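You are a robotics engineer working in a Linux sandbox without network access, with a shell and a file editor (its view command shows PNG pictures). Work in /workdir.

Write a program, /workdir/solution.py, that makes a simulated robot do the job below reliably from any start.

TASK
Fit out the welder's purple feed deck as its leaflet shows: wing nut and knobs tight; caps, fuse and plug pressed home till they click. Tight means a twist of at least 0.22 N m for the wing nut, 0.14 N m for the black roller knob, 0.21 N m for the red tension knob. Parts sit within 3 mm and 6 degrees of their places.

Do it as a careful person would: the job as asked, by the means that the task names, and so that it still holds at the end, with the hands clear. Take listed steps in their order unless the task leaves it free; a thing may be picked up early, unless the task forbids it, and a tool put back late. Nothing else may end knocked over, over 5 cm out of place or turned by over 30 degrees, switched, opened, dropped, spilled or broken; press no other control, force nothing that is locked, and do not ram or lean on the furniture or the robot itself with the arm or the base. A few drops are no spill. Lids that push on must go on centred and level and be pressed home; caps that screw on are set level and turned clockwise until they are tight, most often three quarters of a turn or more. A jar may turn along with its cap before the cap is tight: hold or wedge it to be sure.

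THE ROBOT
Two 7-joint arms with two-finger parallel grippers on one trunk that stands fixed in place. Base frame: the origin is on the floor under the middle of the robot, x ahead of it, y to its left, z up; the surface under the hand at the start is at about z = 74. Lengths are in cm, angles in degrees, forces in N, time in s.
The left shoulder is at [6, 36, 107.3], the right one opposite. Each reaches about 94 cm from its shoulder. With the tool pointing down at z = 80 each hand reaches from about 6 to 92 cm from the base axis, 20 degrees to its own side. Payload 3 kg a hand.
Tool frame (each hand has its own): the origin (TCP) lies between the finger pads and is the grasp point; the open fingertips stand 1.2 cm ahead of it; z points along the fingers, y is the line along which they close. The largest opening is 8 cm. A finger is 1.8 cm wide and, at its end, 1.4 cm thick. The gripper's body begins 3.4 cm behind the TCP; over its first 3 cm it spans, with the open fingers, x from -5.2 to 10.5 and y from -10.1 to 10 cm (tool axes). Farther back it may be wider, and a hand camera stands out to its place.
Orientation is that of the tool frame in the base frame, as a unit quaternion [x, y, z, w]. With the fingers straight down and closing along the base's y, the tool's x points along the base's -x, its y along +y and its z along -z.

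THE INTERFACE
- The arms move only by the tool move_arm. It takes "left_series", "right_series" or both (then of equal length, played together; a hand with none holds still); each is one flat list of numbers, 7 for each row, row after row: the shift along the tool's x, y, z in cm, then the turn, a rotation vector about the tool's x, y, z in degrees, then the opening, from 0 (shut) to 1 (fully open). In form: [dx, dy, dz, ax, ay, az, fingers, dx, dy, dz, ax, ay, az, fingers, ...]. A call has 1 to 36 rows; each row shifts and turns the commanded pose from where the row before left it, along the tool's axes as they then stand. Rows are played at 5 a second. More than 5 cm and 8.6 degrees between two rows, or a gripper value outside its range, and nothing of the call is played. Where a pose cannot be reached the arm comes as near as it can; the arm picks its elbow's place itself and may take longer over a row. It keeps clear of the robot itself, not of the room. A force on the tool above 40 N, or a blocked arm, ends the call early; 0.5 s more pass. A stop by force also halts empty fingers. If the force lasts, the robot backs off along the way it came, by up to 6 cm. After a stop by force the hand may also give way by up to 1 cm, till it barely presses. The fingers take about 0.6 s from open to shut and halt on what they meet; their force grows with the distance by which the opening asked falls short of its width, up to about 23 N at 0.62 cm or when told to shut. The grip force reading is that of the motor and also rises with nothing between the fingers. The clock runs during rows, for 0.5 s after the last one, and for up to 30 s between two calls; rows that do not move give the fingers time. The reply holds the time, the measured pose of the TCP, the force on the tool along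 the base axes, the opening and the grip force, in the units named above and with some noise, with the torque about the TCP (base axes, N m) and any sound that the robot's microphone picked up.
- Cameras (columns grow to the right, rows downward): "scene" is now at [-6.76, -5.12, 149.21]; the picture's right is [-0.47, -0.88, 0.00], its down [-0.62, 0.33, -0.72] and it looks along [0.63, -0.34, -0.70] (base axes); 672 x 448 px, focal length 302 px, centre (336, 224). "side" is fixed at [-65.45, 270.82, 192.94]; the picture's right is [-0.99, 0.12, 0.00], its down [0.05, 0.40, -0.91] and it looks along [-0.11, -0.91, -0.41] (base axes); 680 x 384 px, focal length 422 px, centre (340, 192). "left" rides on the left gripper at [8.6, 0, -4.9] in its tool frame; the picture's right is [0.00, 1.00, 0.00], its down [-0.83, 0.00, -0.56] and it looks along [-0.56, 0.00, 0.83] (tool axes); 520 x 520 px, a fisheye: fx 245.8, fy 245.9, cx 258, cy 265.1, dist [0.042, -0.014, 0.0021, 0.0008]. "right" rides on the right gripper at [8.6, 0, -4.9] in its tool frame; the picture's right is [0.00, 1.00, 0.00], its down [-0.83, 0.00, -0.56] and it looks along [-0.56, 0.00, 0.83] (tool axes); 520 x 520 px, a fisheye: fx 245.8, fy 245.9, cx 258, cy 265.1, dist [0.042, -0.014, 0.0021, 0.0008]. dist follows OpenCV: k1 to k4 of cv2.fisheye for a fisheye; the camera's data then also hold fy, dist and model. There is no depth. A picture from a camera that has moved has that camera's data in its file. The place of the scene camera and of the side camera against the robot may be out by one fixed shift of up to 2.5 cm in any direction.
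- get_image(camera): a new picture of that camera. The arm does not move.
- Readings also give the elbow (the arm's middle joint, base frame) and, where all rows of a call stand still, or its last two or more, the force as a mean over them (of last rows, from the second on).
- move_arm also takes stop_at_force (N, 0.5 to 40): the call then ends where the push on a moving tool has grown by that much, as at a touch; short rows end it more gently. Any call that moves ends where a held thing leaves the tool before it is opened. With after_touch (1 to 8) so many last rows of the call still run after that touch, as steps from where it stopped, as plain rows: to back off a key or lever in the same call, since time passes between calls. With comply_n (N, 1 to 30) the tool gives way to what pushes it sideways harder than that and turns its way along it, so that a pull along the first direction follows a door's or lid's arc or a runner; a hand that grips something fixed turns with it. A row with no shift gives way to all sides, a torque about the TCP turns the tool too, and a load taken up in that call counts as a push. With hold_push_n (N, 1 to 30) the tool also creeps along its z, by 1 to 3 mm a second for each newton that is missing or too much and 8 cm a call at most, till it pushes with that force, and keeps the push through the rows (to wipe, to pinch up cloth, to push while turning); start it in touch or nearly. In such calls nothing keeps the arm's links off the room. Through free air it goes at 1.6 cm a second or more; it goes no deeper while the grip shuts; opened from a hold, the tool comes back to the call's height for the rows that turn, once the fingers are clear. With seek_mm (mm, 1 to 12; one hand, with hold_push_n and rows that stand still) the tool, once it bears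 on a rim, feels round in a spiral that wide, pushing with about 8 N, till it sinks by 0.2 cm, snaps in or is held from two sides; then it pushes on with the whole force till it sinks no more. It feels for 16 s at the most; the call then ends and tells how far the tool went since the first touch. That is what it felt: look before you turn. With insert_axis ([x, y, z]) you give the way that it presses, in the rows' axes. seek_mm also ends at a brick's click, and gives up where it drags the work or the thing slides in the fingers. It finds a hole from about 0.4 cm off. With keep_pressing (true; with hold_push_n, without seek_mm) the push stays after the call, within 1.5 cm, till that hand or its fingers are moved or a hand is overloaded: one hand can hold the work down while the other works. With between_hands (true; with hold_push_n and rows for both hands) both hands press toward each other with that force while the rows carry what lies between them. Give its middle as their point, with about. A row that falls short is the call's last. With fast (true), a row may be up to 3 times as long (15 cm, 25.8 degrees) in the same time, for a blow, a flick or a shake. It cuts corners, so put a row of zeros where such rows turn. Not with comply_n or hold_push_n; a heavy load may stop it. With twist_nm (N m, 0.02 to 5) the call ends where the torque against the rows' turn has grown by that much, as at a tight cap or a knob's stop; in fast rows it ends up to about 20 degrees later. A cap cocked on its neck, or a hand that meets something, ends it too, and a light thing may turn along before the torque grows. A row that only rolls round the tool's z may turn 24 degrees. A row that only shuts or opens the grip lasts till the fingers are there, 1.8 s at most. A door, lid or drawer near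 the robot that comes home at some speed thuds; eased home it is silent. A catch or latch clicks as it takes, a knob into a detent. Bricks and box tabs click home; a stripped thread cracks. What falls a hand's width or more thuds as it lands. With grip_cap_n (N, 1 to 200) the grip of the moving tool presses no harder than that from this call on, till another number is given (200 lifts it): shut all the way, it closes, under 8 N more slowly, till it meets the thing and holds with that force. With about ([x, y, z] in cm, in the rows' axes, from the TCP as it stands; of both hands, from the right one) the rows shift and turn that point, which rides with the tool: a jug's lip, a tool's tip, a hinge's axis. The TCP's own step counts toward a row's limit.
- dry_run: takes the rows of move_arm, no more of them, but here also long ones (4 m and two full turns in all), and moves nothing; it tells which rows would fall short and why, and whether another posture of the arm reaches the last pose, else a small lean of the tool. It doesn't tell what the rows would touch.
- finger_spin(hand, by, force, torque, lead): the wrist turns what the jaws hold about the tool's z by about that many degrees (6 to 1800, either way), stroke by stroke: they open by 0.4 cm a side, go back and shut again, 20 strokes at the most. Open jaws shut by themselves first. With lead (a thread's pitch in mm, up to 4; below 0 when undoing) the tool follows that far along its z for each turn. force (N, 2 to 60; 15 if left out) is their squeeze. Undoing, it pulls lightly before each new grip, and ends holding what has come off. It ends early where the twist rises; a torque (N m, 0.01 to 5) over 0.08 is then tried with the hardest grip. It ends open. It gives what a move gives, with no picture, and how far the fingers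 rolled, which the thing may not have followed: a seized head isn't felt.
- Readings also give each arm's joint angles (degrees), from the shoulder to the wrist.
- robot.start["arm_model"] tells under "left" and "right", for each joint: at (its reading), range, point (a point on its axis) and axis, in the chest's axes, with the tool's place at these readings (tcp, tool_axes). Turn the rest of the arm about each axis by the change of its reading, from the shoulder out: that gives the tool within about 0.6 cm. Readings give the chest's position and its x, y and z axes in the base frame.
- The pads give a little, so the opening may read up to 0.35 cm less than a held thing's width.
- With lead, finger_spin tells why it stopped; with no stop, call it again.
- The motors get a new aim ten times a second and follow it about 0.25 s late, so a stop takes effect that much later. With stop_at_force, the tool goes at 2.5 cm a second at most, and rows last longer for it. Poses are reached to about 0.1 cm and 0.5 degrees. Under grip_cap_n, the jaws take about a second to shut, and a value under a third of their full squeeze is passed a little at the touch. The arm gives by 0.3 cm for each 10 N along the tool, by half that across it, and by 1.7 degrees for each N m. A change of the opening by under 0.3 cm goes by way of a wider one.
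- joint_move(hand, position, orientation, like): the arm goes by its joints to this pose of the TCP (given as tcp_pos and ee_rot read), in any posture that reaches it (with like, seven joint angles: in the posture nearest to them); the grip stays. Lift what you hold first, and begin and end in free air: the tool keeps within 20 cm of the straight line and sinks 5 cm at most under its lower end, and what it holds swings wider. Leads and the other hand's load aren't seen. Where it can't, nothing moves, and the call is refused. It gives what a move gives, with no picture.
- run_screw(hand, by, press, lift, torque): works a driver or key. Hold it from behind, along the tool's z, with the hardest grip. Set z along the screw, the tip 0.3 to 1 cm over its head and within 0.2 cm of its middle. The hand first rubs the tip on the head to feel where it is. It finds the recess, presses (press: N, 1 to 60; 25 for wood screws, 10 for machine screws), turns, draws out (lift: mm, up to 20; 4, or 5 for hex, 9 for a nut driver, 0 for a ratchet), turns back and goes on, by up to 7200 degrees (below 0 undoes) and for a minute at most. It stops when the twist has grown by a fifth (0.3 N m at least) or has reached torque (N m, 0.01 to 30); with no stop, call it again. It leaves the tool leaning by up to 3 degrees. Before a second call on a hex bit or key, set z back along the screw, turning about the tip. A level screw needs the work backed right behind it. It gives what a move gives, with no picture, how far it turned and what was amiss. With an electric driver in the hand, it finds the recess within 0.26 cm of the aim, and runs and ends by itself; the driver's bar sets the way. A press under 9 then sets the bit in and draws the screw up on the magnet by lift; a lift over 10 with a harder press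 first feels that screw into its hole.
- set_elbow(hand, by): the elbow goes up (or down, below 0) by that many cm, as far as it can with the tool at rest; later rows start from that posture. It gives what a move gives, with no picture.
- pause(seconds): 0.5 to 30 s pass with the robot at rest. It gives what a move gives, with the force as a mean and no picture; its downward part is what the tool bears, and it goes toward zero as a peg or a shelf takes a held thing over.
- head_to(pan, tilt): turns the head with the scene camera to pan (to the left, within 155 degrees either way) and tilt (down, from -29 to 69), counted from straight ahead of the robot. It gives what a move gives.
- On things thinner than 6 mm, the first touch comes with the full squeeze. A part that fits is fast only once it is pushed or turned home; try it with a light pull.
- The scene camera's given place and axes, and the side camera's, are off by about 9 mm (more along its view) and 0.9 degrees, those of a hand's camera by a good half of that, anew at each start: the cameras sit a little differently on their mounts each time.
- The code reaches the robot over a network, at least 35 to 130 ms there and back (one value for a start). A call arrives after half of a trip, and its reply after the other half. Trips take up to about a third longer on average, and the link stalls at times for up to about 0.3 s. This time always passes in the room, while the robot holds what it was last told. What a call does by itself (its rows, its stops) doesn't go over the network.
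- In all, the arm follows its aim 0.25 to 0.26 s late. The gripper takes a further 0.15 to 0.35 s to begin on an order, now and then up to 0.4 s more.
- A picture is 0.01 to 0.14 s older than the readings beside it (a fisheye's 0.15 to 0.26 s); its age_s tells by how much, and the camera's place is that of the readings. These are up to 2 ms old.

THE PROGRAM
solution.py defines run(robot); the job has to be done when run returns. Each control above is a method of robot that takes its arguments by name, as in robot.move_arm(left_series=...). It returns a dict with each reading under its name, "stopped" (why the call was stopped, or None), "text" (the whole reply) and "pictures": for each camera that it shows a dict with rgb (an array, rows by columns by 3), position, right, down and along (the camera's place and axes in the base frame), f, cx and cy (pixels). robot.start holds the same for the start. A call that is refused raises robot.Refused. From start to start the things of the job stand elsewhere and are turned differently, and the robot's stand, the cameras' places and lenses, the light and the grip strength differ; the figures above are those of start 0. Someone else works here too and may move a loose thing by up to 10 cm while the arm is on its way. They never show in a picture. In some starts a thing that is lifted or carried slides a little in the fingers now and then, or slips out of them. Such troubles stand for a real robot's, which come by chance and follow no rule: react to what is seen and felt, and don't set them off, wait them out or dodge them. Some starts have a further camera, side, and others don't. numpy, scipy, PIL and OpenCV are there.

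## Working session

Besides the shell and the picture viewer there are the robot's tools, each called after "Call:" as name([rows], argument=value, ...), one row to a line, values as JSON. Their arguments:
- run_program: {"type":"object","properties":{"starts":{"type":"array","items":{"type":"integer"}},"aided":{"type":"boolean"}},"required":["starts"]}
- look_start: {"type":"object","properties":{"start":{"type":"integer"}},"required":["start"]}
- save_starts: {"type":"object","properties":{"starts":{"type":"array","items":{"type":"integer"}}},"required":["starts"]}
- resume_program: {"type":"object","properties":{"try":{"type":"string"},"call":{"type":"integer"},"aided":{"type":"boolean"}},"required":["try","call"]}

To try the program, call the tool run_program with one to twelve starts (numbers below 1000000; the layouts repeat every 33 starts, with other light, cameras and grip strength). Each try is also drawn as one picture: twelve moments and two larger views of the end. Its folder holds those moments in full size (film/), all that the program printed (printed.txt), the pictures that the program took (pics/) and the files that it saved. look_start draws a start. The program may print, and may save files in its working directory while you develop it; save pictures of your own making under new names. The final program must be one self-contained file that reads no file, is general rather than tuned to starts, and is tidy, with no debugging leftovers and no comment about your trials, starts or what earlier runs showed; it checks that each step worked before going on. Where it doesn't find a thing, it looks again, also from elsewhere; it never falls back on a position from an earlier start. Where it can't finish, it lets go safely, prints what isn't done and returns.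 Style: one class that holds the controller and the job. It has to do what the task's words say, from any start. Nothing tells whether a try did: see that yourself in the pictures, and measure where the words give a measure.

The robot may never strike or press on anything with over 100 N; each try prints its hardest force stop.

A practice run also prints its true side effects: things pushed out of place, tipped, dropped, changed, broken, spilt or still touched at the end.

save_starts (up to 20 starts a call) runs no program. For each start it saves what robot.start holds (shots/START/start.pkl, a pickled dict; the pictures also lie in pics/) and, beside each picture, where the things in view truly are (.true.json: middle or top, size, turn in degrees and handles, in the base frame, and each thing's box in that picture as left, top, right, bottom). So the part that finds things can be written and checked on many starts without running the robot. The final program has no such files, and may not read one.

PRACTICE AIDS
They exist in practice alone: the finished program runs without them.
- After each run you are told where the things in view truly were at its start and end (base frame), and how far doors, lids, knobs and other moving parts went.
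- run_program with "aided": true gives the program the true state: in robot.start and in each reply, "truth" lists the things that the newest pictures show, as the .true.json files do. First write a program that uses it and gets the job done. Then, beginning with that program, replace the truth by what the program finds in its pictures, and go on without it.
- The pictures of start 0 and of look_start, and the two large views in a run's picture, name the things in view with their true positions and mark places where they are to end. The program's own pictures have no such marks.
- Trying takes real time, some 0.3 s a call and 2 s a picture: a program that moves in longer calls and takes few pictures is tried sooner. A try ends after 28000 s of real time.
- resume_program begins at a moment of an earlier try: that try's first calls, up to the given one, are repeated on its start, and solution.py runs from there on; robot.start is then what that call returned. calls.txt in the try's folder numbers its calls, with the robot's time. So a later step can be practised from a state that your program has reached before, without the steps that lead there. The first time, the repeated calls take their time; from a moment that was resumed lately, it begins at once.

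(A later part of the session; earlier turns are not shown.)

```bash
cd /workdir && cat src/49_class.py src/50_motion.py
```

```text
class Trouble(Exception):
    """A step did not work as planned."""


class Failure(Exception):
    """The job cannot go on."""


class FeedDeckFitter:
    """Controls the two arms and fits out the feed deck."""

    def __init__(self, robot):
        self.robot = robot
        self.state = robot.start
        chest = shift(*self.state["chest position"])
        chest[:3, :3] = Rotation.from_matrix(np.transpose(self.state["chest axes"])).as_matrix()
        self.chain = {hand: read_chain(self.state["arm_model"][hand], chest, SIDE[hand]) for hand in HANDS}
        self.offset = {hand: np.zeros(3) for hand in HANDS}
        self.aim = {hand: self.pose(hand) for hand in HANDS}
        self.opening = dict.fromkeys(HANDS, FULL_OPENING)
        self.mount = {hand: np.zeros(6) for hand in HANDS}
        self.hub = {"right": np.array([50.0, -25.0, 100.0]), "left": np.array([50.0, 20.0, 100.0])}
        self.held = dict.fromkeys(HANDS)
        self.things = {}
        self.last_seen = {}
        self.mounted = []
        self.spurned = []
        self.heard = []
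        self.bumps = 0
        self.balance = dict.fromkeys(HANDS)
        self.parked = set()
        self.resting = {}
        for hand in HANDS:
            self.note_rest(hand)

    # ---- Readings and calls ----

    def pose(self, hand):
        pose = shift(*self.state[hand + "_tcp_pos"] + self.offset[hand])
        pose[:3, :3] = Rotation.from_quat(self.state[hand + "_ee_rot"]).as_matrix()
        return pose

    def joints(self, hand):
        return np.array(self.state[hand + "_joint angles"], float)

    def width(self, hand):
        return self.state[hand + "_width"]

    def force(self, hand):
        return np.array(self.state.get(hand + "_mean force", self.state[hand + "_contact_force"]), float)

    def call(self, hand, control, /, **arguments):
        """Uses a control that leaves the hand's aim where the hand ends. Returns why it stopped."""
        self.state = getattr(self.robot, control)(**arguments)
        self.aim[hand] = self.pose(hand)
        self.heard += re.findall("heard: .*(?:snap|click)", self.state["text"])
        held = self.held[hand]
        if held is not None and (self.width(hand) < 0.4 * held["width"] or "left the tool" in (self.state["stopped"] or "")):
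            self.last_seen[held["name"]] = carry(self.held_pose(hand), PARTS[held["name"]]["middle"])
            self.held[hand] = None
            self.tell(hand, "DROP")  #dev
            raise Trouble(f"the {held['name']} slipped out of the fingers")
        return self.state["stopped"]

    def play(self, hand, poses, rest=0, **options):
        """Leads the hand's aim through the poses, a row for each. Returns why it stopped."""
        poses = list(poses)
        poses += [poses[-1] if poses else self.aim[hand]] * rest
        for first in range(0, len(poses), 36):
            aim, series = self.aim[hand], []
            for pose in poses[first:first + 36]:
                row = inverse(aim) @ pose
                series += [*row[:3, 3], *rotation_vector(row), self.opening[hand] / FULL_OPENING]
                aim = pose
            stopped = self.call(hand, "move_arm", **{hand + "_series": [round(float(v), 5) for v in series]}, **options)
            if stopped:
                return stopped
            distance, angle = gap(aim, self.aim[hand])
            if distance > 1.5 or angle > 8:
                return "it fell short"
            if "hold_push_n" not in options:
                self.aim[hand] = aim
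        return None

    def slide(self, hand, goal, step=2.0, rest=0, **options):
        return self.play(hand, way_poses(self.aim[hand], goal, step=step), rest, **options)

    def move_by(self, hand, offset, step=1.0, rest=0, **options):
        start, along = self.aim[hand], unit(offset)
        stopped = self.slide(hand, shift(*offset) @ start, step, rest, **options)
        if "row's line" in (stopped or ""):
            self.aim[hand] = shift(*along * (along @ (self.pose(hand) - start)[:3, 3])) @ start
        return stopped

    def feel(self, hand, way, force):
        """Moves slowly along the way till the hand meets something. Returns whether it did."""
        return bool(self.move_by(hand, way, step=0.13, stop_at_force=force))

    def set_fingers(self, hand, opening, **options):
        self.opening[hand] = float(np.clip(opening, 0, FULL_OPENING))
        return self.play(hand, [], rest=3, **options)

    def settle(self, hand, goal, within=0.04):
        """Works off the play in the joints till the measured pose is the goal."""
        for _ in range(8):
            error = goal @ inverse(self.pose(hand))
            offset, twist = goal[:3, 3] - self.pose(hand)[:3, 3], rotation_vector(error)
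            if np.linalg.norm(offset * [1, 1, 0.4]) < within and np.linalg.norm(twist) < 0.6:
                break
            aim = shift(*(self.aim[hand][:3, 3] + 0.7 * offset)) @ turn(*0.6 * twist) \
                @ shift(*-self.aim[hand][:3, 3]) @ self.aim[hand]
            if self.slide(hand, aim):
                break

    # ---- Keeping clear of things ----

    def add_thing(self, name, solids, pose):
        corners = carry(pose, np.vstack([piece["corners"] for piece in solids]))
        self.things[name] = {"solids": solids, "pose": pose, "low": corners.min(0), "high": corners.max(0)}

    def slack(self, points, ignore=()):
        """Least room that the points (x, y, z, radius) have, up to 3 cm."""
        least = 3.0
        centres, radii = points[:, :3], points[:, 3]
        low, high = centres - radii[:, None] - least, centres + radii[:, None] + least
        lowest, highest = low.min(0), high.max(0)
        for name, thing in self.things.items():
            if name in ignore or (thing["low"] > highest).any() or (thing["high"] < lowest).any():
                continue
            near = ((low < thing["high"]) & (high > thing["low"])).all(1)
            if near.any():
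                least = min(least, (clearance(thing["solids"], thing["pose"], centres[near]) - radii[near]).min())
        return least

    def hand_slack(self, pose, opening, ignore=(), load=None):
        points = hand_points(opening)
        if load is not None:
            points = np.vstack([points, load])
        return self.slack(placed(pose, points), ignore)

    def arm_slack(self, hand, joints, pose):
        """Room between this arm and the things, and between it and the other arm at its rest."""
        arm = arm_points(self.chain[hand], joints)
        mine, theirs = np.vstack([arm, placed(pose, HAND_BALLS)]), self.resting[OTHER[hand]]
        apart = np.linalg.norm(mine[:, None, :3] - theirs[:, :3], axis=2) - mine[:, 3:] - theirs[:, 3]
        return min(self.slack(arm), apart.min() - 2.0)

    def note_rest(self, hand):
        self.resting[hand] = np.vstack([arm_points(self.chain[hand], self.joints(hand)), placed(self.pose(hand), HAND_BALLS)])

    def follow(self, hand, joints, poses, margin=0.0):
        """The posture in which the arm ends when led through the poses; None if it would fail or lose its margin."""
        for pose in poses:
            before, joints = joints, solve_joints(self.chain[hand], joints, pose)
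            if joints is None or np.abs(joints - before).max() > 25 or self.arm_slack(hand, joints, pose) < margin:
                return None
        return joints

    def postures(self, hand, pose):
        """Yields postures that reach the pose and keep clear, the plainest first."""
        chain, side = self.chain[hand], SIDE[hand]
        if too_far(chain, pose):
            return
        bearing = bearing_of(chain, pose)
        roll = wrap(side * (split_turn(pose)[1] - bearing) + 45) - 45
        far = np.hypot(*wrist_reach(chain, pose)[:2])
        joints = np.array([-side * bearing, far - 40, 0, 215 - 1.7 * far, 0, 55, roll])
        cramped = []
        for swivel in (0, 20, 40, 60, -20, -40):
            found = solve_joints(chain, joints, pose, -side * swivel, rounds=30)
            slack = -1 if found is None else self.arm_slack(hand, found, pose)
            if slack >= ARM_MARGIN:
                yield found
            elif slack >= 0:
                cramped.append(found)
        yield from cramped

    def can_repose(self, hand, start, end):
        """Whether the arm can go from one posture to another by its joints, with the tool staying near its place."""
        place = forward(self.chain[hand], start)[3][:3, 3]
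        for share in np.linspace(0.1, 0.9, 5 + int(np.abs(end - start).max() / 15)):
            between = start + share * (end - start)
            tool = forward(self.chain[hand], between)[3]
            if tool[2, 3] < place[2] - 4 or np.linalg.norm(tool[:3, 3] - place) > 17 \
                    or self.arm_slack(hand, between, tool) < -0.5 or self.room(hand, tool) < 1.2:
                return False
        return True

    def room(self, hand, pose):
        """Room of the hand as it is now, with what it holds, at this pose."""
        return self.hand_slack(pose, self.width(hand), load=self.load(hand))

    def ways(self, hand, start, goal):
        """Yields the corners before and after the leg on which the hand turns, the shortest way first.
        With each bump into something the low ways are given up."""
        def raised(pose, height):
            return shift(z=max(0.0, TABLE + height - pose[2, 3])) @ pose

        def at_hub(pose):
            return shift(*(self.hub[hand] - pose[:3, 3])) @ pose

        if not self.bumps:
            yield [start], [goal]
        for height in (9, 13, 18, 24)[self.bumps:]:
            if self.bumps or TABLE + height > min(start[2, 3], goal[2, 3]):
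                yield [start, raised(start, height)], [raised(goal, height), goal]
        for height in (0, 13, 20):
            yield [start, raised(start, height), at_hub(start)], [at_hub(goal), raised(goal, height), goal]

    def plan_way(self, hand, goal, then, refusals, margin):
        """Rows that lead to the goal in a posture from which the arm can go on through the poses of then.

        Returns the rows before a change of posture, that posture (or None) and the rows after it; or None.
        For each of the robot's refusals one change of posture is passed over.
        """
        def rows(corners, laps=0):
            legs = [way_poses(a, b, laps) for a, b in zip(corners, corners[1:]) if laps or max(gap(a, b)) > 0.01]
            return [pose for leg in legs for pose in leg + leg[-1:]]

        def free(poses):
            for a, b in zip(poses, poses[1:]):
                for pose in way_poses(a, b, step=1.5):
                    need = min(1.2, *(room + 0.15 * np.hypot(*(pose - end)[:2, 3]) - 0.1 for end, room in ends))
                    if self.room(hand, pose) < need:
                        return False
            return True

        chain, start, now = self.chain[hand], self.aim[hand], self.joints(hand)
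        ends = [(pose, self.room(hand, pose)) for pose in (start, goal)]
        finals = [joints for joints in self.postures(hand, goal) if self.follow(hand, joints, then) is not None]
        if not finals or ends[1][1] < 0:
            return None
        margin = min(margin, self.arm_slack(hand, now, start) - 0.3, max(0.0, self.arm_slack(hand, finals[0], goal) - 0.3))
        swing = SIDE[hand] * (finals[0][6] - now[6]) + bearing_of(chain, goal) - bearing_of(chain, start)
        laps = round((swing - wrap(split_turn(goal)[1] - split_turn(start)[1])) / 360)
        fallback = None
        for before, after in self.ways(hand, start, goal):
            first, second = rows(before), rows([before[-1], after[0]], laps) + rows(after)
            between = self.follow(hand, now, first, margin) if free([start, *first, *second]) else None
            if between is None:
                continue
            arrival = self.follow(hand, between, second, margin)
            direct = arrival is not None and self.follow(hand, arrival, then) is not None
            for final in finals[:3]:
                wanted = self.follow(hand, final, [*second[::-1], before[-1]], margin)
                if wanted is None:
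                    continue
                if direct and np.linalg.norm(forward(chain, wanted)[1][3] - forward(chain, between)[1][3]) < 9:
                    return [], None, first + second
                if self.can_repose(hand, between, wanted):
                    refusals -= 1
                    if refusals < 0:
                        return first, wanted, second
                    break
            if direct and fallback is None:
                fallback = [], None, first + second
        return fallback

    def go(self, hand, goal, then=()):
        """Takes the hand through free air to the goal. Returns False if there is no way."""
        self.park(OTHER[hand])
        return self.travel(hand, goal, then)

    def park(self, hand):
        """Takes the hand out of the other one's way."""
        if hand not in self.parked:
            if not any(self.travel(hand, tool_pose(place, yaw)) for place in PARKING[hand] for yaw in (0, -60 * SIDE[hand])):
                raise Trouble(f"the {hand} arm finds no way to its rest")
            self.parked.add(hand)
            self.note_rest(hand)

    def travel(self, hand, goal, then=()):
        for refusals in range(4):
            plan = self.plan_way(hand, goal, then, refusals, ARM_MARGIN) or self.plan_way(hand, goal, then, refusals, 0.0)
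            if plan is None:
                break
            self.parked.discard(hand)
            first, posture, second = plan
            stopped = self.play(hand, first)
            if posture is not None and not stopped:
                pose = shift(*-self.offset[hand]) @ self.aim[hand]
                try:
                    stopped = self.call(hand, "joint_move", hand=hand, position=pose[:3, 3].tolist(), like=posture.tolist(),
                                        orientation=Rotation.from_matrix(pose[:3, :3]).as_quat().tolist())
                except self.robot.Refused:
                    self.note("REFUSED joint_move", self.joints(hand), posture)  #dev
                    continue
            stopped = stopped or self.play(hand, second)
            if stopped:
                self.bumps += 1
                raise Trouble(f"the {hand} arm was stopped on its way ({stopped})")
            return True
        return False
```

```bash
cd /workdir && cat src/55_looking.py src/57_searching.py src/60_handling.py
```

```text
    # ---- Looking ----

    def look(self, hand):
        self.play(hand, [], rest=1)
        picture = self.robot.get_image(camera=hand)["pictures"][hand]
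        view = make_view(picture, self.pose(hand), self.width(hand), self.mount[hand], self.offset[hand])
        view["balance"] = self.balance[hand]
        self.note(view=view, hand=hand)  #dev
        return view

    def vague(self):
        """The things whose true shapes are not known."""
        return [name for name in self.things if name.startswith(("unseen", "clutter"))]

    def covers(self, point, but=(), reach=25.0):
        """The things near a point, which may hide it."""
        but = (*but, "table", "wall", *self.vague())
        return [(thing["solids"], thing["pose"]) for name, thing in self.things.items()
                if name not in but and np.linalg.norm(np.clip(point, thing["low"], thing["high"]) - point) < reach]

    def look_at(self, hand, point, distance, but=(), yaw=0.0, steep=90.0, unlike=()):
        """A picture of a point, as nearly as may be with that yaw and that steep; None if the hand finds
        no place for one. It keeps away from the places of the pictures in unlike."""
        seen_at = CAMERA + distance * unit([-0.2, 0, 1])
        covers, options = self.covers(point, but), []
        for turned, lean in itertools.product(range(0, 360, 30), range(-48, 49, 12)):
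            tool = facing(point, seen_at, yaw + turned, lean)
            eye = carry(tool, CAMERA)
            toward = unit(eye - point)
            cost = abs(np.degrees(np.arcsin(toward[2])) - steep) + abs(wrap(turned)) / 6 + sum(
                100 * max(0.0, 0.6 - np.linalg.norm(toward - unit(view["camera"][:3, 3] - point))) for view in unlike)
            options.append((cost, tool, eye))
        for _, tool, eye in sorted(options, key=lambda option: option[0])[:70]:
            if self.room(hand, tool) > 1.5 and not any(hidden(*cover, eye, point[None])[0] for cover in covers) \
                    and self.go(hand, tool):
                return self.look(hand)
        return None

    # ---- Getting to know the table ----

    def find_deck(self):
        """Places the deck roughly. Returns a first picture from each hand."""
        views = {hand: self.look(hand) for hand in HANDS}
        self.things.clear()
        self.add_thing("table", [solid(rectangle(110, 300), -5, 0, drawn="")], shift(75, 0, TABLE))
        self.add_thing("unseen", [solid(rectangle(110, 300), 0, 17, drawn="")], shift(75, 0, TABLE))
        for position in (None, (45, 15, 112), (55, 25, 108), (38, 30, 112)):
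            if position is not None:
                for hand in HANDS:
                    if self.go(hand, tool_pose(np.multiply(position, [1, SIDE[hand], 1]))):
                        views[hand] = self.look(hand)
            for view in views.values():
                deck = spot_deck(view)
                if deck is not None:
                    self.add_thing("deck", DECK, deck)
                    return views
        raise Trouble("the feed deck is not to be seen")

    def on_deck(self, *position):
        return self.things["deck"]["pose"] @ shift(*position)

    def map_room(self, views, margin):
        """Notes the wall at the table's right edge and the leaflets behind the deck."""
        deck = self.on_deck()
        start = deck @ turn(z=-90) @ shift(20, -5)
        edge = table_edge(views, start, 50)
        if edge is not None:
            self.add_thing("wall", [solid(rectangle(20, 300, 10), -TABLE, 150, drawn="")], start @ shift(edge + 0.5 - margin))
        for index, (pose, score) in enumerate(spot_leaflets(views, deck)):
            self.things.pop(f"leaflet {index}", None)
            if score > 0.45:
                if not margin:
                    pose = fit_edges(LEAFLET, pose, views, [1, 1, 0, 0, 0, 2], (6, 4, 3, 2), [(DECK, deck)])[0]
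                self.add_thing(f"leaflet {index}", LEAFLET, pose @ shift(-margin))
            self.note("leaflet", pose[:2, 3] - deck[:2, 3], yaw_of(pose), score, "edge", edge)  #dev

    def calibrate(self, hand, views, shots):
        """Fits the camera's seat on the hand to pictures of the deck from all sides. The right hand's pictures
        place the deck; the left arm's readings are then shifted to agree with them."""
        deck, share = self.on_deck(), 0.0
        for shot in (None, *shots):
            if shot is not None:
                place, yaw, lean = shot
                tool = self.on_deck() @ tool_pose(place, yaw, lean)
                inward = unit((self.chain[hand]["points"][0] - tool[:3, 3]) * [1, 1, 0])
                if not any(self.go(hand, shift(*(back * inward + 0.4 * back * UP)) @ tool) for back in range(0, 21, 4)):
                    continue
                views.append(self.look(hand))
            reaches = (14, 10, 6, 4, 3, 2) if len(views) < 4 else (6, 4, 3, 2, 1.5)
            start, spread = (deck, [1.5, 1.5, 0.02, 0, 0, 2]) if hand == "right" else (self.on_deck(), [0.1, 0.1, 0.02, 0, 0, 0])
            deck, share = fit_edges(DECK, shift(*start[:2, 3], TABLE) @ turn(z=yaw_of(start)), views, spread, reaches,
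                                    mount=self.mount[hand])
            if hand == "right":
                self.add_thing("deck", DECK, deck)
            self.note("mount", hand, self.mount[hand], deck[:3, 3], yaw_of(deck), share)  #dev
        if share < 0.55 or len(views) < 4:
            raise Trouble(f"the {hand} camera's pictures do not fit the deck")
        correction = (self.on_deck() - deck)[:3, 3]
        self.offset[hand] = self.offset[hand] + correction
        self.aim[hand] = shift(*correction) @ self.aim[hand]
        for view in views:
            view["camera"] = shift(*correction) @ view["camera"]
        self.balance[hand] = balance(views, self.on_deck())
        for view in views:
            view["balance"] = self.balance[hand]

    def survey(self):
        """Calibrates both cameras and takes pictures of the whole work place."""
        first = self.find_deck()
        for view in first.values():
            view["balance"] = balance([view], self.on_deck())
        self.map_room(list(first.values()), margin=2.0)
        self.add_thing("unseen", [solid(rectangle(110, 300), 0, 10.6, drawn="")], shift(75, 0, TABLE))
        self.hub = {hand: self.on_deck(-14, 16 + 20 * SIDE[hand], 25)[:3, 3] for hand in HANDS}
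        views = []
        for hand, shots, spots in (
                ("right", [((0, 0, 19), 0, 20), *(((-1, -6, 14), yaw, 0) for yaw in (-90, 0, 90, 180))],
                 [(-21, 0), (-20, -25), (2, -27), (23, -27), (15, -9), (15, 7)]),
                ("left", [((0, 6, 19), yaw, 0) for yaw in (-90, 0, 90, 180)] + [((0, 5, 18), -40, 30)],
                 [(-20, 24), (-4, 27), (15, 26)])):
            taken = [first[hand]]
            self.calibrate(hand, taken, shots)
            for spot in spots:
                taken.append(self.look_at(hand, self.on_deck(*spot, 0.5)[:3, 3], 23))
            views += [view for view in taken if view is not None]
        self.map_room(views, margin=0.0)
        return views

    # ---- Finding the parts ----

    def chart(self, views, centre, length, width):
        """A chart of the table round a point, with the level tops of the deck and the cradle."""
        floors = [(DECK[index], self.on_deck()) for index in (0, 2, 3)]
        if "cradle" in self.things:
            floors += [(piece, self.things["cradle"]["pose"]) for piece in CRADLE[:2]]
        centre = shift(*centre[:2], TABLE) @ turn(z=yaw_of(self.on_deck()))
        return make_chart(views, centre, length, width, floors, self.covers(centre[:3, 3], reach=length))

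    def sight(self, chart, spec, rests, count=16):
        """The pose on the chart, clear of all known things, that a thing most likely has; and its merit."""
        views, best = [layer["view"] for layer in chart["layers"]], (None, 0.0)

        def taken(pose):
            points = inner_points(spec["solids"][0], pose)
            return self.slack(np.c_[points, np.zeros(len(points))], ["cradle", *self.vague()]) < -0.25

        places = sorted((place for rest in rests for place in likely_places(chart, spec, rest)), key=lambda place: -place[0])
        for _, poses in itertools.islice((place for place in places if not all(map(taken, place[1]))), count):
            middle = carry(poses[0], spec["middle"])
            covers = self.covers(middle)
            nearest = nearest_views(views, middle, covers)
            pose, share = locate(spec["solids"], poses, 1.6 if spec["radius"] > 4 else 0.8, nearest, covers)
            merit = share * min(1.0, hue_share(spec, pose, nearest, covers) / 0.55)
            self.note("   sight", (inverse(self.on_deck()) @ pose)[:3, 3], round(tilt_of(pose)), share, merit, level=1)  #dev
            if merit > best[1] and not taken(pose):
                best = pose, merit
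            if best[1] > SURE and len(rests) < 3:
                break
        return best

    def note_part(self, name, pose):
        """Notes where a part rests. Of the spool's two faces, the one toward the robot is to go up."""
        if name == "spool" and pose[0, 2] > 0.1:
            pose = pose @ shift(z=PARTS[name]["height"]) @ turn(y=180)
        self.add_thing(name, PARTS[name]["solids"], pose)

    def find_cradle(self, views):
        """Places the cradle in which the spool stands."""
        middle = carry(self.things["spool"]["pose"], PARTS["spool"]["middle"])
        axis, covers = self.things["spool"]["pose"][:3, 2], self.covers(middle)
        poses = [shift(*middle[:2], TABLE) @ turn(z=np.degrees(np.arctan2(axis[1], axis[0])) + side + yaw) @ shift(-2.9, 0.4)
                 for side in (0, 180) for yaw in (-3, 0, 3)]
        pose, share = locate(CRADLE, poses, 1.4, nearest_views(views, middle + 5.5 * UP, covers, 8), covers)
        self.note("cradle", (inverse(self.on_deck()) @ pose)[:3, 3], yaw_of(pose) - yaw_of(self.on_deck()), share)  #dev
        if share > 0.4:
            self.add_thing("cradle", CRADLE, pose)

    def find_parts(self, views):
        """Places the parts that the pictures show, the plainest first, and notes all else as clutter."""
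        chart = self.chart(views, self.on_deck(2, 5)[:3, 3], 80, 94)
        missing = sorted(PARTS, key=lambda name: (name != "spool", -PARTS[name]["radius"] - 9 * np.linalg.norm(PARTS[name]["hue"])))
        for least in (SURE, LIKELY):
            for name in list(missing):
                rest = resting_poses(PARTS[name])[name == "spool"]
                heights = [CRADLE[0]["high"]] if name == "spool" else [0.0, CRADLE[1]["high"]][:1 + ("washer" in name)]
                pose, merit = self.sight(chart, PARTS[name], [shift(z=height) @ rest for height in heights])
                self.note("FOUND", name, merit, pose is not None and self.true_miss(name, pose))  #dev
                if merit > least or merit > LIKELY and np.linalg.norm(PARTS[name]["hue"]) > 0.3:
                    self.note_part(name, pose)
                    missing.remove(name)
                    if name == "spool":
                        self.find_cradle(views)
        pose, merit = self.sight(chart, HOLDER, [np.eye(4)], count=4)
        self.note("holder", merit, pose is not None and (inverse(self.on_deck()) @ pose)[:3, 3])  #dev
        if merit > LIKELY:
            self.add_thing("holder", HOLDER["solids"], pose)
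        del self.things["unseen"]
        chart = self.chart(views, self.on_deck(2, 5)[:3, 3], 80, 94)
        known = [(thing["solids"], thing["pose"]) for name, thing in self.things.items() if name != "table"]
        for number, block in enumerate(clutter(chart, known)):
            self.add_thing(f"clutter {number}", [block], chart["corner"])

    def look_round(self, point, distance, count, but=()):
        """Pictures of a point from several sides."""
        views = []
        for hand in sorted(HANDS, key=lambda hand: hand == ("left" if (inverse(self.on_deck()) @ [*point, 1])[1] < 20 else "right")):
            while len(views) < count:
                view = self.look_at(hand, point, distance, but, steep=65 if views else 85, unlike=views)
                if view is None:
                    break
                views.append(view)
        return views

    def search(self, name):
        """Looks for a part where it was last seen and then all over the table, in any pose."""
        self.checkpoint("lost " + name + str(self.robot.count))  #dev
        spec, rests = PARTS[name], resting_poses(PARTS[name])
        if name == "spool":
            rests.append(shift(z=CRADLE[0]["high"]) @ rests[1])
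        spots = [self.on_deck(x, y)[:3, 3] for x in (-22, 0, 18) for y in (-28, -8, 10, 28)]
        if name in self.last_seen:
            last = self.last_seen[name]
            spots = [last, *sorted(spots, key=lambda spot: np.linalg.norm(spot - last))]
        for spot in spots:
            place = np.r_[spot[:2], TABLE + 1 + DECK_TOP * (clearance(DECK, self.on_deck(), spot[None] * [1, 1, 0] + TABLE * UP)[0] < 0.1)]
            for distance, size in ((19, 44), (13, 14), (13, 14)):
                views = self.look_round(place, distance + spec["radius"], 2 + (size < 20))
                pose, merit = self.sight(self.chart(views, place, size, size), spec, rests) if views else (None, 0.0)
                self.note("SEARCH", name, place - self.on_deck()[:3, 3], distance, merit, pose is not None and (round(tilt_of(pose)), self.true_miss(name, pose)), self.true(name))  #dev
                if merit < 0.3:
                    break
                near = np.linalg.norm(carry(pose, spec["middle"]) - place) < 3
                if near and merit > (LIKELY if size < 20 else SURE + (tilt_of(pose) > 10)):
                    self.note_part(name, pose)
                    return
                place = carry(pose, spec["middle"])
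        raise Failure(f"the {name} is not to be found")

    def height_on_post(self, name, seat, views):
        """How far above its seat the pictures show a part, and how well it fits there."""
        spec, covers = PARTS[name], self.covers(seat[:3, 3], but=(name,))
        yaws = np.arange(0, spec["period"] or 1, 10) if spec["fixing"] == "screw" else [0]
        options = [(shift(z=height) @ seat @ turn(z=yaw)) for height in np.arange(0, spec["travel"] + 0.5, 0.1) for yaw in yaws]
        pose = max(options, key=lambda pose: edge_scores(spec["solids"], pose, np.zeros((1, 3)), views, covers)[0])
        pose, share = fit_edges(spec["solids"], pose, views, [0.04, 0.04, 0.04, 0, 0, 3], (3, 2, 1.5), covers)
        return pose[2, 3] - seat[2, 3], share * min(1.0, hue_share(spec, pose, views, covers) / 0.55)

    # ---- Choosing how to hold a part ----

    def load(self, hand):
        """Points, in the tool's frame, of what the hand holds."""
        if self.held[hand] is None:
            return None
        points = carry(self.held[hand]["seat"], PARTS[self.held[hand]["name"]]["corners"])
        return np.c_[points, np.full(len(points), 0.05)]

    def in_reach(self, hand, pose):
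        return next(self.postures(hand, pose), None) is not None

    def grasp_options(self, name, ranges):
        """Ways to take the part where it stands, the plainest first. With a skew or roll the fingers turn it as they shut."""
        spec, pose = PARTS[name], self.things[name]["pose"]
        step, leans, asides, skews, rolls = ranges
        floor, options = self.things[name]["low"][2] + 0.08, {}
        for (rank, hold), spin in itertools.product(enumerate(spec["grips"]), np.arange(0, 360, spec["period"] or step)):
            frame = pose @ turn(z=spin) @ hold["frame"]
            if abs(frame[2, 1]) > 0.2 or name == "spool" and frame[2, 0] < 0.85:
                continue
            middle, deep = frame[:3, 3], frame[2, 3] - 0.7
            for tips, flip, lean, aside, skew, roll in itertools.product(
                    {deep, max(deep, floor)}, (-90, 90), leans, asides, skews if hold["length"] else (0,), rolls):
                yaw, (slant, askew, aslope) = yaw_of(frame @ turn(z=90)) + flip, np.radians(np.abs([lean, skew, roll]))
                height = tips + FINGERTIP * np.cos(slant) + 0.9 * np.sin(slant) - middle[2]
                within = tool_pose((aside, 0, height), 0, lean)
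                tool = shift(*middle) @ turn(z=yaw + skew) @ turn(x=roll) @ within
                span = hold["width"] * np.cos(askew) + hold["length"] * np.sin(askew) + 2.0 * np.sin(aslope)
                options.setdefault((*np.round(tool[:3].ravel(), 2), rank), {
                    "name": name, "tool": shift(z=(span / 2 + 1.0) * np.sin(aslope) * (deep < floor + 1)) @ tool,
                    "seat": inverse(shift(*middle) @ turn(z=yaw) @ within) @ pose, "width": hold["width"], "span": span,
                    "lean": lean, "turns": bool(skew or roll), "plain": not (lean or aside or skew or roll or rank),
                    "cost": abs(lean) + 3 * (lean > 0) + 14 * abs(aside) + 2 * abs(skew) + 3 * abs(roll) + abs(wrap(yaw)) / 30
                    + 25 * rank * (spec["period"] != 90) + 15 * (tips > deep + 0.2) + 40 * (1 - frame[2, 0]) * (name == "spool")})
        return sorted(options.values(), key=lambda option: option["cost"])

    def can_take(self, hand, grasp):
        """Whether the hand gets round the part and away with it; notes the opening that it needs."""
        tool, part_itself = grasp["tool"], (grasp["name"],)
        if self.held[hand] or too_far(self.chain[hand], tool):
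            return False
        if any(gap(tool, other)[0] < 0.6 and gap(tool, other)[1] < 14 for other in self.spurned):
            return False
        way = [shift(z=height) @ tool for height in (0, 1, 2.5, HOVER)]
        for spare, need in ((1.2, 0.4), (0.6, 0.15)):
            grasp["opening"], grasp["tight"] = grasp["span"] + spare, need < 0.4
            if all(self.hand_slack(shift(z=need) @ pose, grasp["opening"], part_itself) >= need and
                   self.hand_slack(pose, grasp["opening"]) >= 0 for pose in way):
                return self.hand_slack(tool, grasp["span"] + 0.3, part_itself if grasp["turns"] else ()) >= 0 \
                    and self.in_reach(hand, tool) and self.in_reach(hand, way[-1])
        return False

    def seatings(self, hand, grasp):
        """Yields ways to bring the held part to its place, the lowest and roomiest first: its pose on the deck,
        the tool's pose, and how far above that the fingers have to let go."""
        spec, screwed = PARTS[grasp["name"]], PARTS[grasp["name"]]["fixing"] == "screw"
        level = grasp["name"] == "spool"
        opening, backs = (FULL_OPENING, (0, WITHDRAWAL / 2, WITHDRAWAL)) if level else (grasp["width"] + 0.5, (0,))
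        found = []
        for yaw, over in itertools.product(range(0, 360, 15 if screwed else spec["period"] or 15),
                                           (np.eye(4), shift(z=spec["height"]) @ turn(y=180))[:1 + spec["two_sided"]]):
            place = spec["seat"] @ turn(z=yaw) @ over
            tool = self.on_deck() @ place @ inverse(grasp["seat"])
            if tool[2, 2] > (0.1 if level else -0.99 if screwed else -0.4) or too_far(self.chain[hand], tool):
                continue
            short, room = spec["travel"] + 0.4, 0.0
            for lower in np.r_[np.arange(spec["travel"] + 0.2, 0.05, -0.25), 0.0]:
                slack = min(self.hand_slack(shift(z=lower) @ tool @ shift(z=-back), opening, (grasp["name"],)) for back in backs)
                if slack < 0.06 + 0.2 * level:
                    break
                short, room = lower, slack
            if short <= (0 if screwed else spec["travel"] - 0.5):
                found.append({"place": place, "tool": tool, "short": short, "cost": 4 * short - 3 * min(room, 0.6)
                              + abs(wrap(split_turn(tool)[1] - 10 - screwed * STROKE / 2)) / 60})
        for seating in sorted(found, key=lambda seating: seating["cost"]):
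            if self.in_reach(hand, shift(z=seating["short"]) @ seating["tool"]):
                yield seating

    def righting(self, grasp):
        """The tool's pose over the origin that sets the held part down as upright as the table allows,
        and the tilt that is left."""
        spec, points = PARTS[grasp["name"]], hand_points(grasp["width"] + 0.7)
        best = None, 180.0
        for lean in sorted(grasp["lean"] + np.arange(-120, 121, 2.5), key=abs):
            tool = tool_pose((0, 0, 0), 0, lean)
            pose = tool @ grasp["seat"]
            if abs(lean) < 65 and off_upright(spec, pose) < best[1] - 1:
                tool = shift(*-pose[:2, 3], -carry(pose, spec["corners"])[:, 2].min()) @ tool
                if (carry(tool, points[:, :3])[:, 2] > points[:, 3] - 0.01).all():
                    best = tool, off_upright(spec, pose)
        return best

    def direct_grasp(self, name):
        """The best grasp from which the part goes straight onto the deck; None if there is none."""
        spec, best, tried = PARTS[name], None, {}
        for grasp, hand in itertools.product(self.grasp_options(name, GRASP_RANGES[0]), HANDS):
            cost = grasp["cost"] + 40 * (hand == "left") * (name != "spool")
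            key = hand, *np.round(grasp["seat"][:3, 0 if spec["period"] else 2:], 1).ravel()
            if best and cost > best["cost"] or len(tried) > (15 if best else 70) or tried.get(key, True) is None \
                    or spec["fixing"] == "screw" and not grasp["plain"] or not self.can_take(hand, grasp):
                continue
            if key not in tried:
                tried[key] = next((seating["short"] for seating in self.seatings(hand, grasp)), None)
            if tried[key] is not None:
                cost += 8 * grasp["tight"] + 10 * min(tried[key], 1.0) + tried[key]
                if best is None or cost < best["cost"]:
                    best = dict(grasp, hand=hand, cost=cost)
        return best

    def any_grasp(self, name):
        """A grasp that gets the part away from where it is, and rights it as far as may be; or None."""
        for ranges in GRASP_RANGES:
            options = self.grasp_options(name, ranges)
            if off_upright(PARTS[name], self.things[name]["pose"]) > 10:
                options.sort(key=lambda grasp: grasp["cost"] + 3 * self.righting(grasp)[1])
            for grasp, hand in itertools.product(options, HANDS):
                if self.can_take(hand, grasp):
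                    return dict(grasp, hand=hand)
        return None
```

```bash
cd /workdir && cat src/65_fitting.py src/70_mounting.py src/80_job.py
```

```text
    # ---- Taking and setting down ----

    def held_pose(self, hand):
        return self.pose(hand) @ self.held[hand]["seat"]

    def refit(self, name, views, spread=0.4):
        """Corrects the place of a resting part by pictures of it. Returns the share of its edges that match."""
        spec, pose = PARTS[name], self.things[name]["pose"]
        middle = carry(pose, spec["middle"])
        turns = 8 * bool(spec["period"] or 10 < tilt_of(pose) < 170)
        pose, share = fit_edges(spec["solids"], pose, views, [spread, spread, 0, 0, 0, turns], (8, 5, 3, 2, 1.5),
                                self.covers(middle, but=(name,)), axes=shift(*middle))
        self.note("refit", name, (inverse(self.on_deck()) @ pose)[:3, 3], "moved", gap(pose, self.things[name]["pose"])[0], "yaw", yaw_of(pose), "share", share, "miss", self.true_miss(name, pose))  #dev
        self.add_thing(name, spec["solids"], pose)
        return share

    def take(self, grasp):
        """Picks a part up, after a close look at it."""
        hand, name = grasp["hand"], grasp["name"]
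        expected = self.things[name]["pose"]
        self.note("TAKE", name, hand, "lean", grasp["lean"], "yaw", split_turn(grasp["tool"])[1], "opening", grasp["opening"], "turns", grasp["turns"])  #dev
        self.set_fingers(hand, grasp["opening"])
        if not self.go(hand, shift(z=HOVER) @ grasp["tool"], [grasp["tool"]]):
            self.spurned.append(grasp["tool"])
            raise Trouble(f"the {hand} hand finds no way to the {name}")
        if self.refit(name, [self.look(hand)]) < 0.45:
            self.lose(name)
            raise Trouble(f"the {name} is not where it was")
        tool = self.things[name]["pose"] @ inverse(expected) @ grasp["tool"]
        if self.hand_slack(tool, grasp["opening"]) < -0.1:
            raise Trouble(f"the {name} has to be taken in another way")
        self.settle(hand, shift(z=HOVER) @ tool, within=0.08)
        self.move_by(hand, -HOVER * UP, step=0.25, stop_at_force=4)
        if self.pose(hand)[2, 3] > tool[2, 3] + 0.35:
            self.tell(hand, "blocked")  #dev
            self.spurned.append(grasp["tool"])
            self.lose(name)
            raise Trouble(f"the fingers met something on their way round the {name}")
        self.settle(hand, shift(z=(self.pose(hand) - tool)[2, 3] + 0.05 if self.state["stopped"] else 0) @ tool, within=0.06)
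        missed = (inverse(self.pose(hand)) @ tool)[:3, 3] * [1, 0, 1]
        self.set_fingers(hand, 0.0)
        self.tell(hand, "shut", missed)  #dev
        rest = self.things[name]["pose"]
        self.lose(name)
        if self.width(hand) < 0.3 or abs(self.width(hand) + 0.1 - grasp["width"]) > (1.5 if grasp["turns"] else 0.3):
            self.set_fingers(hand, grasp["opening"])
            raise Trouble(f"the fingers did not close on the {name}")
        seat = shift(*missed) @ grasp["seat"]
        self.held[hand] = held = dict(grasp, seat=seat, seen=seat, rest=rest, width=self.width(hand) + 0.1)
        held["seen"] = self.seen_in_hand(hand, self.look(hand), [0.3 if grasp["turns"] else 0.05, 0.05, 0.05, 0, 0, 0])
        if gap(held["seen"], seat)[0] > 0.12:
            held["seat"] = held["seen"]
        self.move_by(hand, LIFT * UP)

    def seen_in_hand(self, hand, view, spread):
        """The held part's pose in the tool's frame that fits the picture. The spread counts along level axes,
        y being the line of the fingers; for a hand that lies on its side, along its own."""
        held, axes = self.held[hand], view["tool"]
        if abs(axes[2, 1]) < 0.7:
            axes = shift(*axes[:3, 3]) @ turn(z=np.degrees(np.arctan2(-axes[0, 1], axes[1, 1])))
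        pose, share = fit_edges(PARTS[held["name"]]["solids"], view["tool"] @ held["seen"], [view], spread,
                                (10, 6, 4, 3, 2, 1.5), axes=axes)
        seen = inverse(view["tool"]) @ pose
        self.note("hold", held["name"], "moved", seen[:3, 3] - held["seen"][:3, 3], rotation_vector(seen @ inverse(held["seen"])), "share", share, "true-held", self.true_miss(held["name"], view["tool"] @ held["seat"]))  #dev
        return seen if share > 0.35 else held["seen"]

    def check_hold(self, hand, view):
        """Notes how the part has slid in the fingers since it was last seen there."""
        held = self.held[hand]
        if held["name"] == "spool":
            held["seat"] = held["seen"] = self.seen_in_hand(hand, view, [0.3, 0.1, 0.3, 1, 0, 1])
            return
        seen = self.seen_in_hand(hand, view, [0.01, 0.01, 0.4, 0.2, 0.7, 0])
        slid, turned = gap(seen, held["seen"])
        if slid > 0.07 or turned > 2 or held["name"] == "pressure arm":
            held["seat"], held["seen"] = seen @ inverse(held["seen"]) @ held["seat"], seen

    def let_go(self, hand, pose):
        """Opens the fingers, notes the part as resting at the pose, and takes the hand away from it."""
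        name, level = self.held[hand]["name"], abs(self.aim[hand][2, 2]) < 0.3
        self.held[hand] = None
        self.add_thing(name, PARTS[name]["solids"], pose)
        self.set_fingers(hand, FULL_OPENING if level else self.width(hand) + 0.6)
        if level:
            for pose in way_poses(self.aim[hand], self.aim[hand] @ shift(z=-WITHDRAWAL), step=0.3):
                self.play(hand, [pose], rest=2)
        self.move_by(hand, (HOVER + 2 * level) * UP, step=0.7)

    def lose(self, name):
        self.last_seen[name] = carry(self.things.pop(name)["pose"], PARTS[name]["middle"])

    def set_down(self, hand):
        """Puts the held part on a roomy spot in front of the deck, as upright as it will go.
        The spool goes back where it stood, as does a part for which there is no spot."""
        held = self.held[hand]
        name, (tool, tilt) = held["name"], self.righting(held)
        self.note("SET DOWN", name, "tilt", tilt)  #dev
        here = self.pose(hand)[:3, 3]

        def cost(spot):
            near = [clearance(thing["solids"], thing["pose"], spot[None] + UP)[0]
                    for other, thing in self.things.items() if other != "table"]
            return 0.05 * np.linalg.norm(spot - here) - min(*near, 9.0 + PARTS[name]["radius"])

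        spots = [self.on_deck(x, y)[:3, 3] for x in range(-28, -12, 3) for y in range(-18, 25, 3)]
        goals = [shift(*spot) @ turn(z=yaw) @ tool for spot in sorted(spots, key=cost)[:30]
                 for yaw in (0, 45, -45, 90, -90, 135, -135, 180) if name != "spool"]
        roomy = (goal for goal in goals if self.hand_slack(goal, held["width"] + 1, ("table",), self.load(hand)) > 0.8)
        for goal in itertools.chain(roomy, [held["rest"] @ inverse(held["seat"])]):
            if self.go(hand, shift(z=HOVER) @ goal, [goal]):
                break
        else:
            raise Trouble(f"there is no spot to set the {name} down")
        floor = carry(goal @ held["seat"], PARTS[name]["corners"])[:, 2].min()
        self.check_hold(hand, self.look(hand))
        self.move_by(hand, (floor + 0.6 - carry(self.held_pose(hand), PARTS[name]["corners"])[:, 2].min()) * UP, step=0.5)
        self.feel(hand, -1.2 * UP, force=3)
        self.let_go(hand, self.held_pose(hand))
        self.lose(name)

    # ---- Putting a part on the deck ----

    def track_deck(self, hand, view):
        """Follows the deck, which stands loose, if the picture has it a little off. Returns whether it shows the deck."""
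        deck = self.on_deck()
        covers = self.covers(deck[:3, 3], but=("deck",), reach=18)
        covers.append((PARTS[self.held[hand]["name"]]["solids"], view["tool"] @ self.held[hand]["seen"]))
        pose, share = fit_edges(DECK, deck, [view], [0.3, 0.3, 0, 0, 0, 1], (8, 5, 3, 2, 1.5), covers)
        self.note("deck seen off", (pose - deck)[:2, 3], yaw_of(pose) - yaw_of(deck), share)  #dev
        if share > 0.5 and gap(pose, deck)[0] + 0.15 * gap(pose, deck)[1] > 0.1:
            self.move_deck(pose)
        return share > 0.35

    def move_deck(self, pose):
        moved = pose @ inverse(self.on_deck())
        for name in ("deck", *self.mounted):
            self.add_thing(name, self.things[name]["solids"], moved @ self.things[name]["pose"])

    def approach(self, hand):
        """Takes the held part over its place and has a look at both. Returns the way in which it is to be seated."""
        held = self.held[hand]
        name, spec = held["name"], PARTS[held["name"]]
        for again in (False, True):
            for seating in itertools.islice(self.seatings(hand, held), 8):
                tool = seating["tool"]
                stroke = [tool @ turn(z=angle) for angle in range(0, STROKE + 1, 15) if spec["fixing"] == "screw"]
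                if self.go(hand, shift(z=spec["travel"] + 1.5 + 1.5 * (name == "spool")) @ tool,
                           [shift(z=seating["short"]) @ tool, *stroke]):
                    break
            else:
                raise Trouble(f"the {hand} hand finds no way to the place of the {name}")
            self.note("seating", seating["short"], split_turn(seating["tool"])[1])  #dev
            view = self.look(hand)
            self.check_hold(hand, view)
            if self.track_deck(hand, view) or again:
                return seating
            view = self.look_at(hand, self.on_deck(0, 0, 13.5)[:3, 3], 24, steep=70)
            deck = view and spot_deck(view)
            if deck is not None and gap(deck, self.on_deck())[0] > 0.4:
                self.move_deck(deck)

    def insert(self, hand):
        """Brings the held part onto its post or into its socket. Returns the pose that it has when it is home."""
        held = self.held[hand]
        name, spec = held["name"], PARTS[held["name"]]
        screwed, entry = spec["fixing"] == "screw", spec["travel"] + 0.35
        seating = self.approach(hand)
        target = self.on_deck() @ seating["place"]

        def tool_at(height):
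            return shift(z=height) @ target @ inverse(held["seat"])

        def height():
            return self.pose(hand)[2, 3] - tool_at(0)[2, 3]

        def on_rim():
            bottom = seating["short"] - 0.1 if seating["short"] else -0.5
            touched = self.feel(hand, (bottom - height()) * UP, force=4 if screwed else 7)
            self.tell(hand, "down", touched, "height", height(), "of", spec["travel"])  #dev
            return touched and height() > spec["travel"] + (0.3 if screwed else -0.25)

        self.slide(hand, tool_at(entry), step=0.5)
        for x, y in ((0, 0), *circle(0.13)[::4], *circle(0.26)[1::2]):
            self.settle(hand, shift(x, y) @ tool_at(entry), within=0.03)
            self.tell(hand, "over", (inverse(target) @ self.held_pose(hand))[:3, 3])  #dev
            if not on_rim():
                return target
            if seating["short"] <= 1 and not screwed and not (x or y):
                self.play(hand, [], rest=5, hold_push_n=2, seek_mm=2.5, insert_axis=(-self.aim[hand][2, :3]).tolist())
                self.tell(hand, "SEEK", "height", height(), (inverse(target) @ self.held_pose(hand))[:3, 3])  #dev
                if height() < spec["travel"] - 0.25:
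                    self.move_by(hand, max(0.0, seating["short"] - height()) * UP)
                    return target
            self.move_by(hand, (entry - height()) * UP)
        raise Trouble(f"the {name} does not go onto its place")

    def roll(self, hand, angle, step=15.0, rest=0, **options):
        """Turns the hand about its fingers, clockwise seen from above."""
        count = int(abs(angle) / step - 1e-3) + 1
        return self.play(hand, [self.aim[hand] @ turn(z=angle * (row + 1) / count) for row in range(count)], rest, **options)

    def catch_thread(self, hand):
        """Gives the held nut or knob its first half turn, and tries with a light pull whether the thread has it."""
        start = self.pose(hand)
        for x, y in ((0, 0), *circle(0.1)[::6], (0, 0)):
            self.roll(hand, STROKE, step=12, hold_push_n=4)
            self.tell(hand, "first stroke")  #dev
            low = self.pose(hand)[2, 3]
            self.move_by(hand, 0.55 * UP, step=0.15, rest=2)
            self.tell(hand, "pull")  #dev
            if self.pose(hand)[2, 3] < low + 0.17:
                self.move_by(hand, -0.4 * UP)
                return
            self.roll(hand, -STROKE, step=20)
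            self.settle(hand, shift(x, y, 0.35) @ start, within=0.03)
            self.feel(hand, -0.9 * UP, force=4)
        self.move_by(hand, UP)
        raise Trouble(f"the thread does not take the {self.held[hand]['name']}")

    def screw(self, hand, target):
        """Runs the held nut or knob down its thread by half turns, tightens it and lets go."""
        held = self.held[hand]
        name, spec = held["name"], PARTS[held["name"]]
        yaw, opening = split_turn(self.pose(hand))[1], max(held["width"] + 0.7, spec["clear"])
        seated = tool_pose((*target[:2, 3], (target @ inverse(held["seat"]))[2, 3]), yaw)

        def turned():
            return wrap(yaw - split_turn(self.aim[hand])[1] - STROKE / 2) + STROKE / 2

        self.catch_thread(hand)
        self.held[hand] = None
        self.add_thing(name, spec["solids"], target)
        twist, firm, tight = 0.0, [], False
        for stroke in range(1, 20):
            self.set_fingers(hand, opening)
            self.aim[hand] = self.pose(hand)
            self.roll(hand, -turned(), step=23)
            self.settle(hand, shift(z=max(0.0, spec["travel"] - stroke * spec["pitch"] * STROKE / 360)) @ seated, within=0.07)
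            self.set_fingers(hand, 0.0)
            if self.width(hand) < 0.5 * held["width"]:
                self.lose(name)
                raise Trouble(f"the {name} has come off its thread")
            for _ in range(STROKE // 4):
                if tight or turned() > STROKE - 2:
                    break
                if twist > 0.07 or self.roll(hand, STROKE - turned(), twist_nm=0.12):
                    self.roll(hand, 4, rest=2)
                    twist = self.state[hand + "_ft_torque"][2]
                    self.tell(hand, "  twist", turned())  #dev
                    self.spy(hand, name)  #dev
                    if firm or twist > 1.25 * spec["torque"]:
                        firm.append(twist)
                    tight = twist > 1.7 * spec["torque"] or len(firm) > 12 and sorted(firm)[-3] > 1.25 * spec["torque"]
            self.tell(hand, "stroke", stroke)  #dev
            if tight:
                break
        self.set_fingers(hand, opening)
        self.move_by(hand, HOVER * UP, step=0.7)
        if not tight:
            raise Failure(f"the {name} does not get tight")

    def press(self, hand, name):
        """Presses a part that sits on its place home with the shut fingertips."""
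        spec = PARTS[name]
        top = carry(self.things[name]["pose"], [0, 0, spec["height"] + FINGERTIP])
        above = spec["travel"] + 0.3
        tools = [tool_pose(top, split_turn(self.aim[hand])[1] + yaw) for yaw in (0, 90, -90, 45, -45, 135, -135, 180)]
        self.set_fingers(hand, 0.0)
        if not any(self.hand_slack(tool, 0, (name,)) > 0.15 and self.go(hand, shift(z=above + 1) @ tool, [tool]) for tool in tools):
            raise Trouble(f"the {hand} hand finds no way to press the {name}")
        self.settle(hand, shift(*top + above * UP - self.aim[hand][:3, 3]) @ self.aim[hand], within=0.1)
        for force in (20, 30):
            self.feel(hand, (top[2] - self.pose(hand)[2, 3] - 0.04 * force - 0.3) * UP, force)
            proud = self.pose(hand)[2, 3] - top[2]
            self.tell(hand, "press", proud, self.heard)  #dev
            if self.heard and proud < 0.25:
                break
        self.move_by(hand, HOVER * UP)
        if abs(proud) > (0.25 if self.heard else 0.1):
            raise Trouble(f"the {name} does not click home")

    def inspect(self, hand, name):
        """Checks by sight that a part sits on its seat, from more sides if one picture leaves a doubt."""
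        spec, seat, views = PARTS[name], self.things[name]["pose"], [self.look(hand)]
        height, merit = self.height_on_post(name, seat, views)
        if height > 0.25 or merit < 0.45:
            self.note("DOUBT", name, height, merit)  #dev
            views += self.look_round(carry(seat, [0, 0, spec["height"]]) + 0.3 * UP, 13 + spec["radius"], 2, but=(name, "deck"))
            height, merit = self.height_on_post(name, seat, views)
        self.note("DONE", name, height, merit, self.true_miss(name, seat))  #dev
        if spec["fixing"] != "loose":
            if height > 0.35 and merit > LIKELY:
                raise Failure(f"the {name} is fast but sits too high")
        elif merit < 0.35:
            self.lose(name)
            raise Trouble(f"the {name} is not on its seat")
        elif height > 0.25:
            self.add_thing(name, spec["solids"], shift(z=height) @ seat)
            raise Trouble(f"the {name} has not gone down onto its seat")

    # ---- The job ----

    def neighbours(self, name):
        """The loose parts that stand close to this one, the nearest first."""
        middle = carry(self.things[name]["pose"], PARTS[name]["middle"])[None]
        away = {other: clearance(self.things[other]["solids"], self.things[other]["pose"], middle)[0]
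                for other in PARTS if other in self.things and other not in (name, "spool", *self.mounted)}
        return [other for other in sorted(away, key=away.get) if away[other] < 5 + PARTS[name]["radius"]]

    def fetch(self, name):
        """Gets the part into a hand from which it can go onto the deck, if need be by first setting it,
        or what stands in its way, down elsewhere. Returns that hand."""
        for _ in range(6):
            if name not in self.things:
                self.search(name)
            grasp = self.direct_grasp(name)
            if grasp is not None:
                self.take(grasp)
                return grasp["hand"]
            grasp = next(filter(None, map(self.any_grasp, [name, *self.neighbours(name)])), None)
            if grasp is None:
                self.lose(name)
                self.spurned.clear()
                raise Trouble(f"no hand gets round the {name}")
            self.take(grasp)
            self.set_down(grasp["hand"])
            self.search(grasp["name"])
        raise Trouble(f"the {name} cannot be brought upright")

    def fit(self, name):
        spec = PARTS[name]
        hand = self.fetch(name)
        self.heard.clear()
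        target = self.insert(hand)
        if spec["fixing"] == "screw":
            self.screw(hand, target)
        else:
            self.let_go(hand, target)
        if spec["fixing"] == "click":
            self.press(hand, name)
        self.inspect(hand, name)
        self.mounted.append(name)

    def free_hands(self):
        """Takes the hands up and away from things, and empties them."""
        for hand in HANDS:
            for _ in range(3):
                if self.room(hand, self.aim[hand]) < 1.5:
                    self.move_by(hand, 2 * UP, stop_at_force=10)
            if self.held[hand] is not None:
                self.set_down(hand)

    def persist(self, step, *arguments, attempts=8):
        """Does a step, and after a trouble begins it anew."""
        self.bumps = 0
        for attempt in range(attempts):
            try:
                if attempt:
                    self.free_hands()
                return step(*arguments)
            except (Trouble, self.robot.Refused) as trouble:
                self.note("TROUBLE", trouble)  #dev
                print(f"Trying again: {trouble}.")
        raise Failure("the troubles do not end")

    def withdraw(self):
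        self.free_hands()
        for hand in HANDS:
            self.park(hand)

    def run(self):
        try:
            if "deck" not in self.things:  #dev
                self.find_parts(self.persist(self.survey, attempts=3))  #dedent
                self.checkpoint("surveyed")  #dev
            for name in PARTS:
                if name in self.mounted:  #dev
                    continue  #dev
                self.persist(self.fit, name)
                self.checkpoint(name)  #dev
        except Failure as failure:
            self.note("FAILURE", failure)  #dev
            print(f"Giving up: {failure}.")
        try:
            self.persist(self.withdraw, attempts=3)
        except Failure:
            print("The hands could not be taken to their rest.")
        left = [name for name in PARTS if name not in self.mounted]
        print("Not done: " + ", ".join(left) + "." if left else "All parts are fitted.")
```

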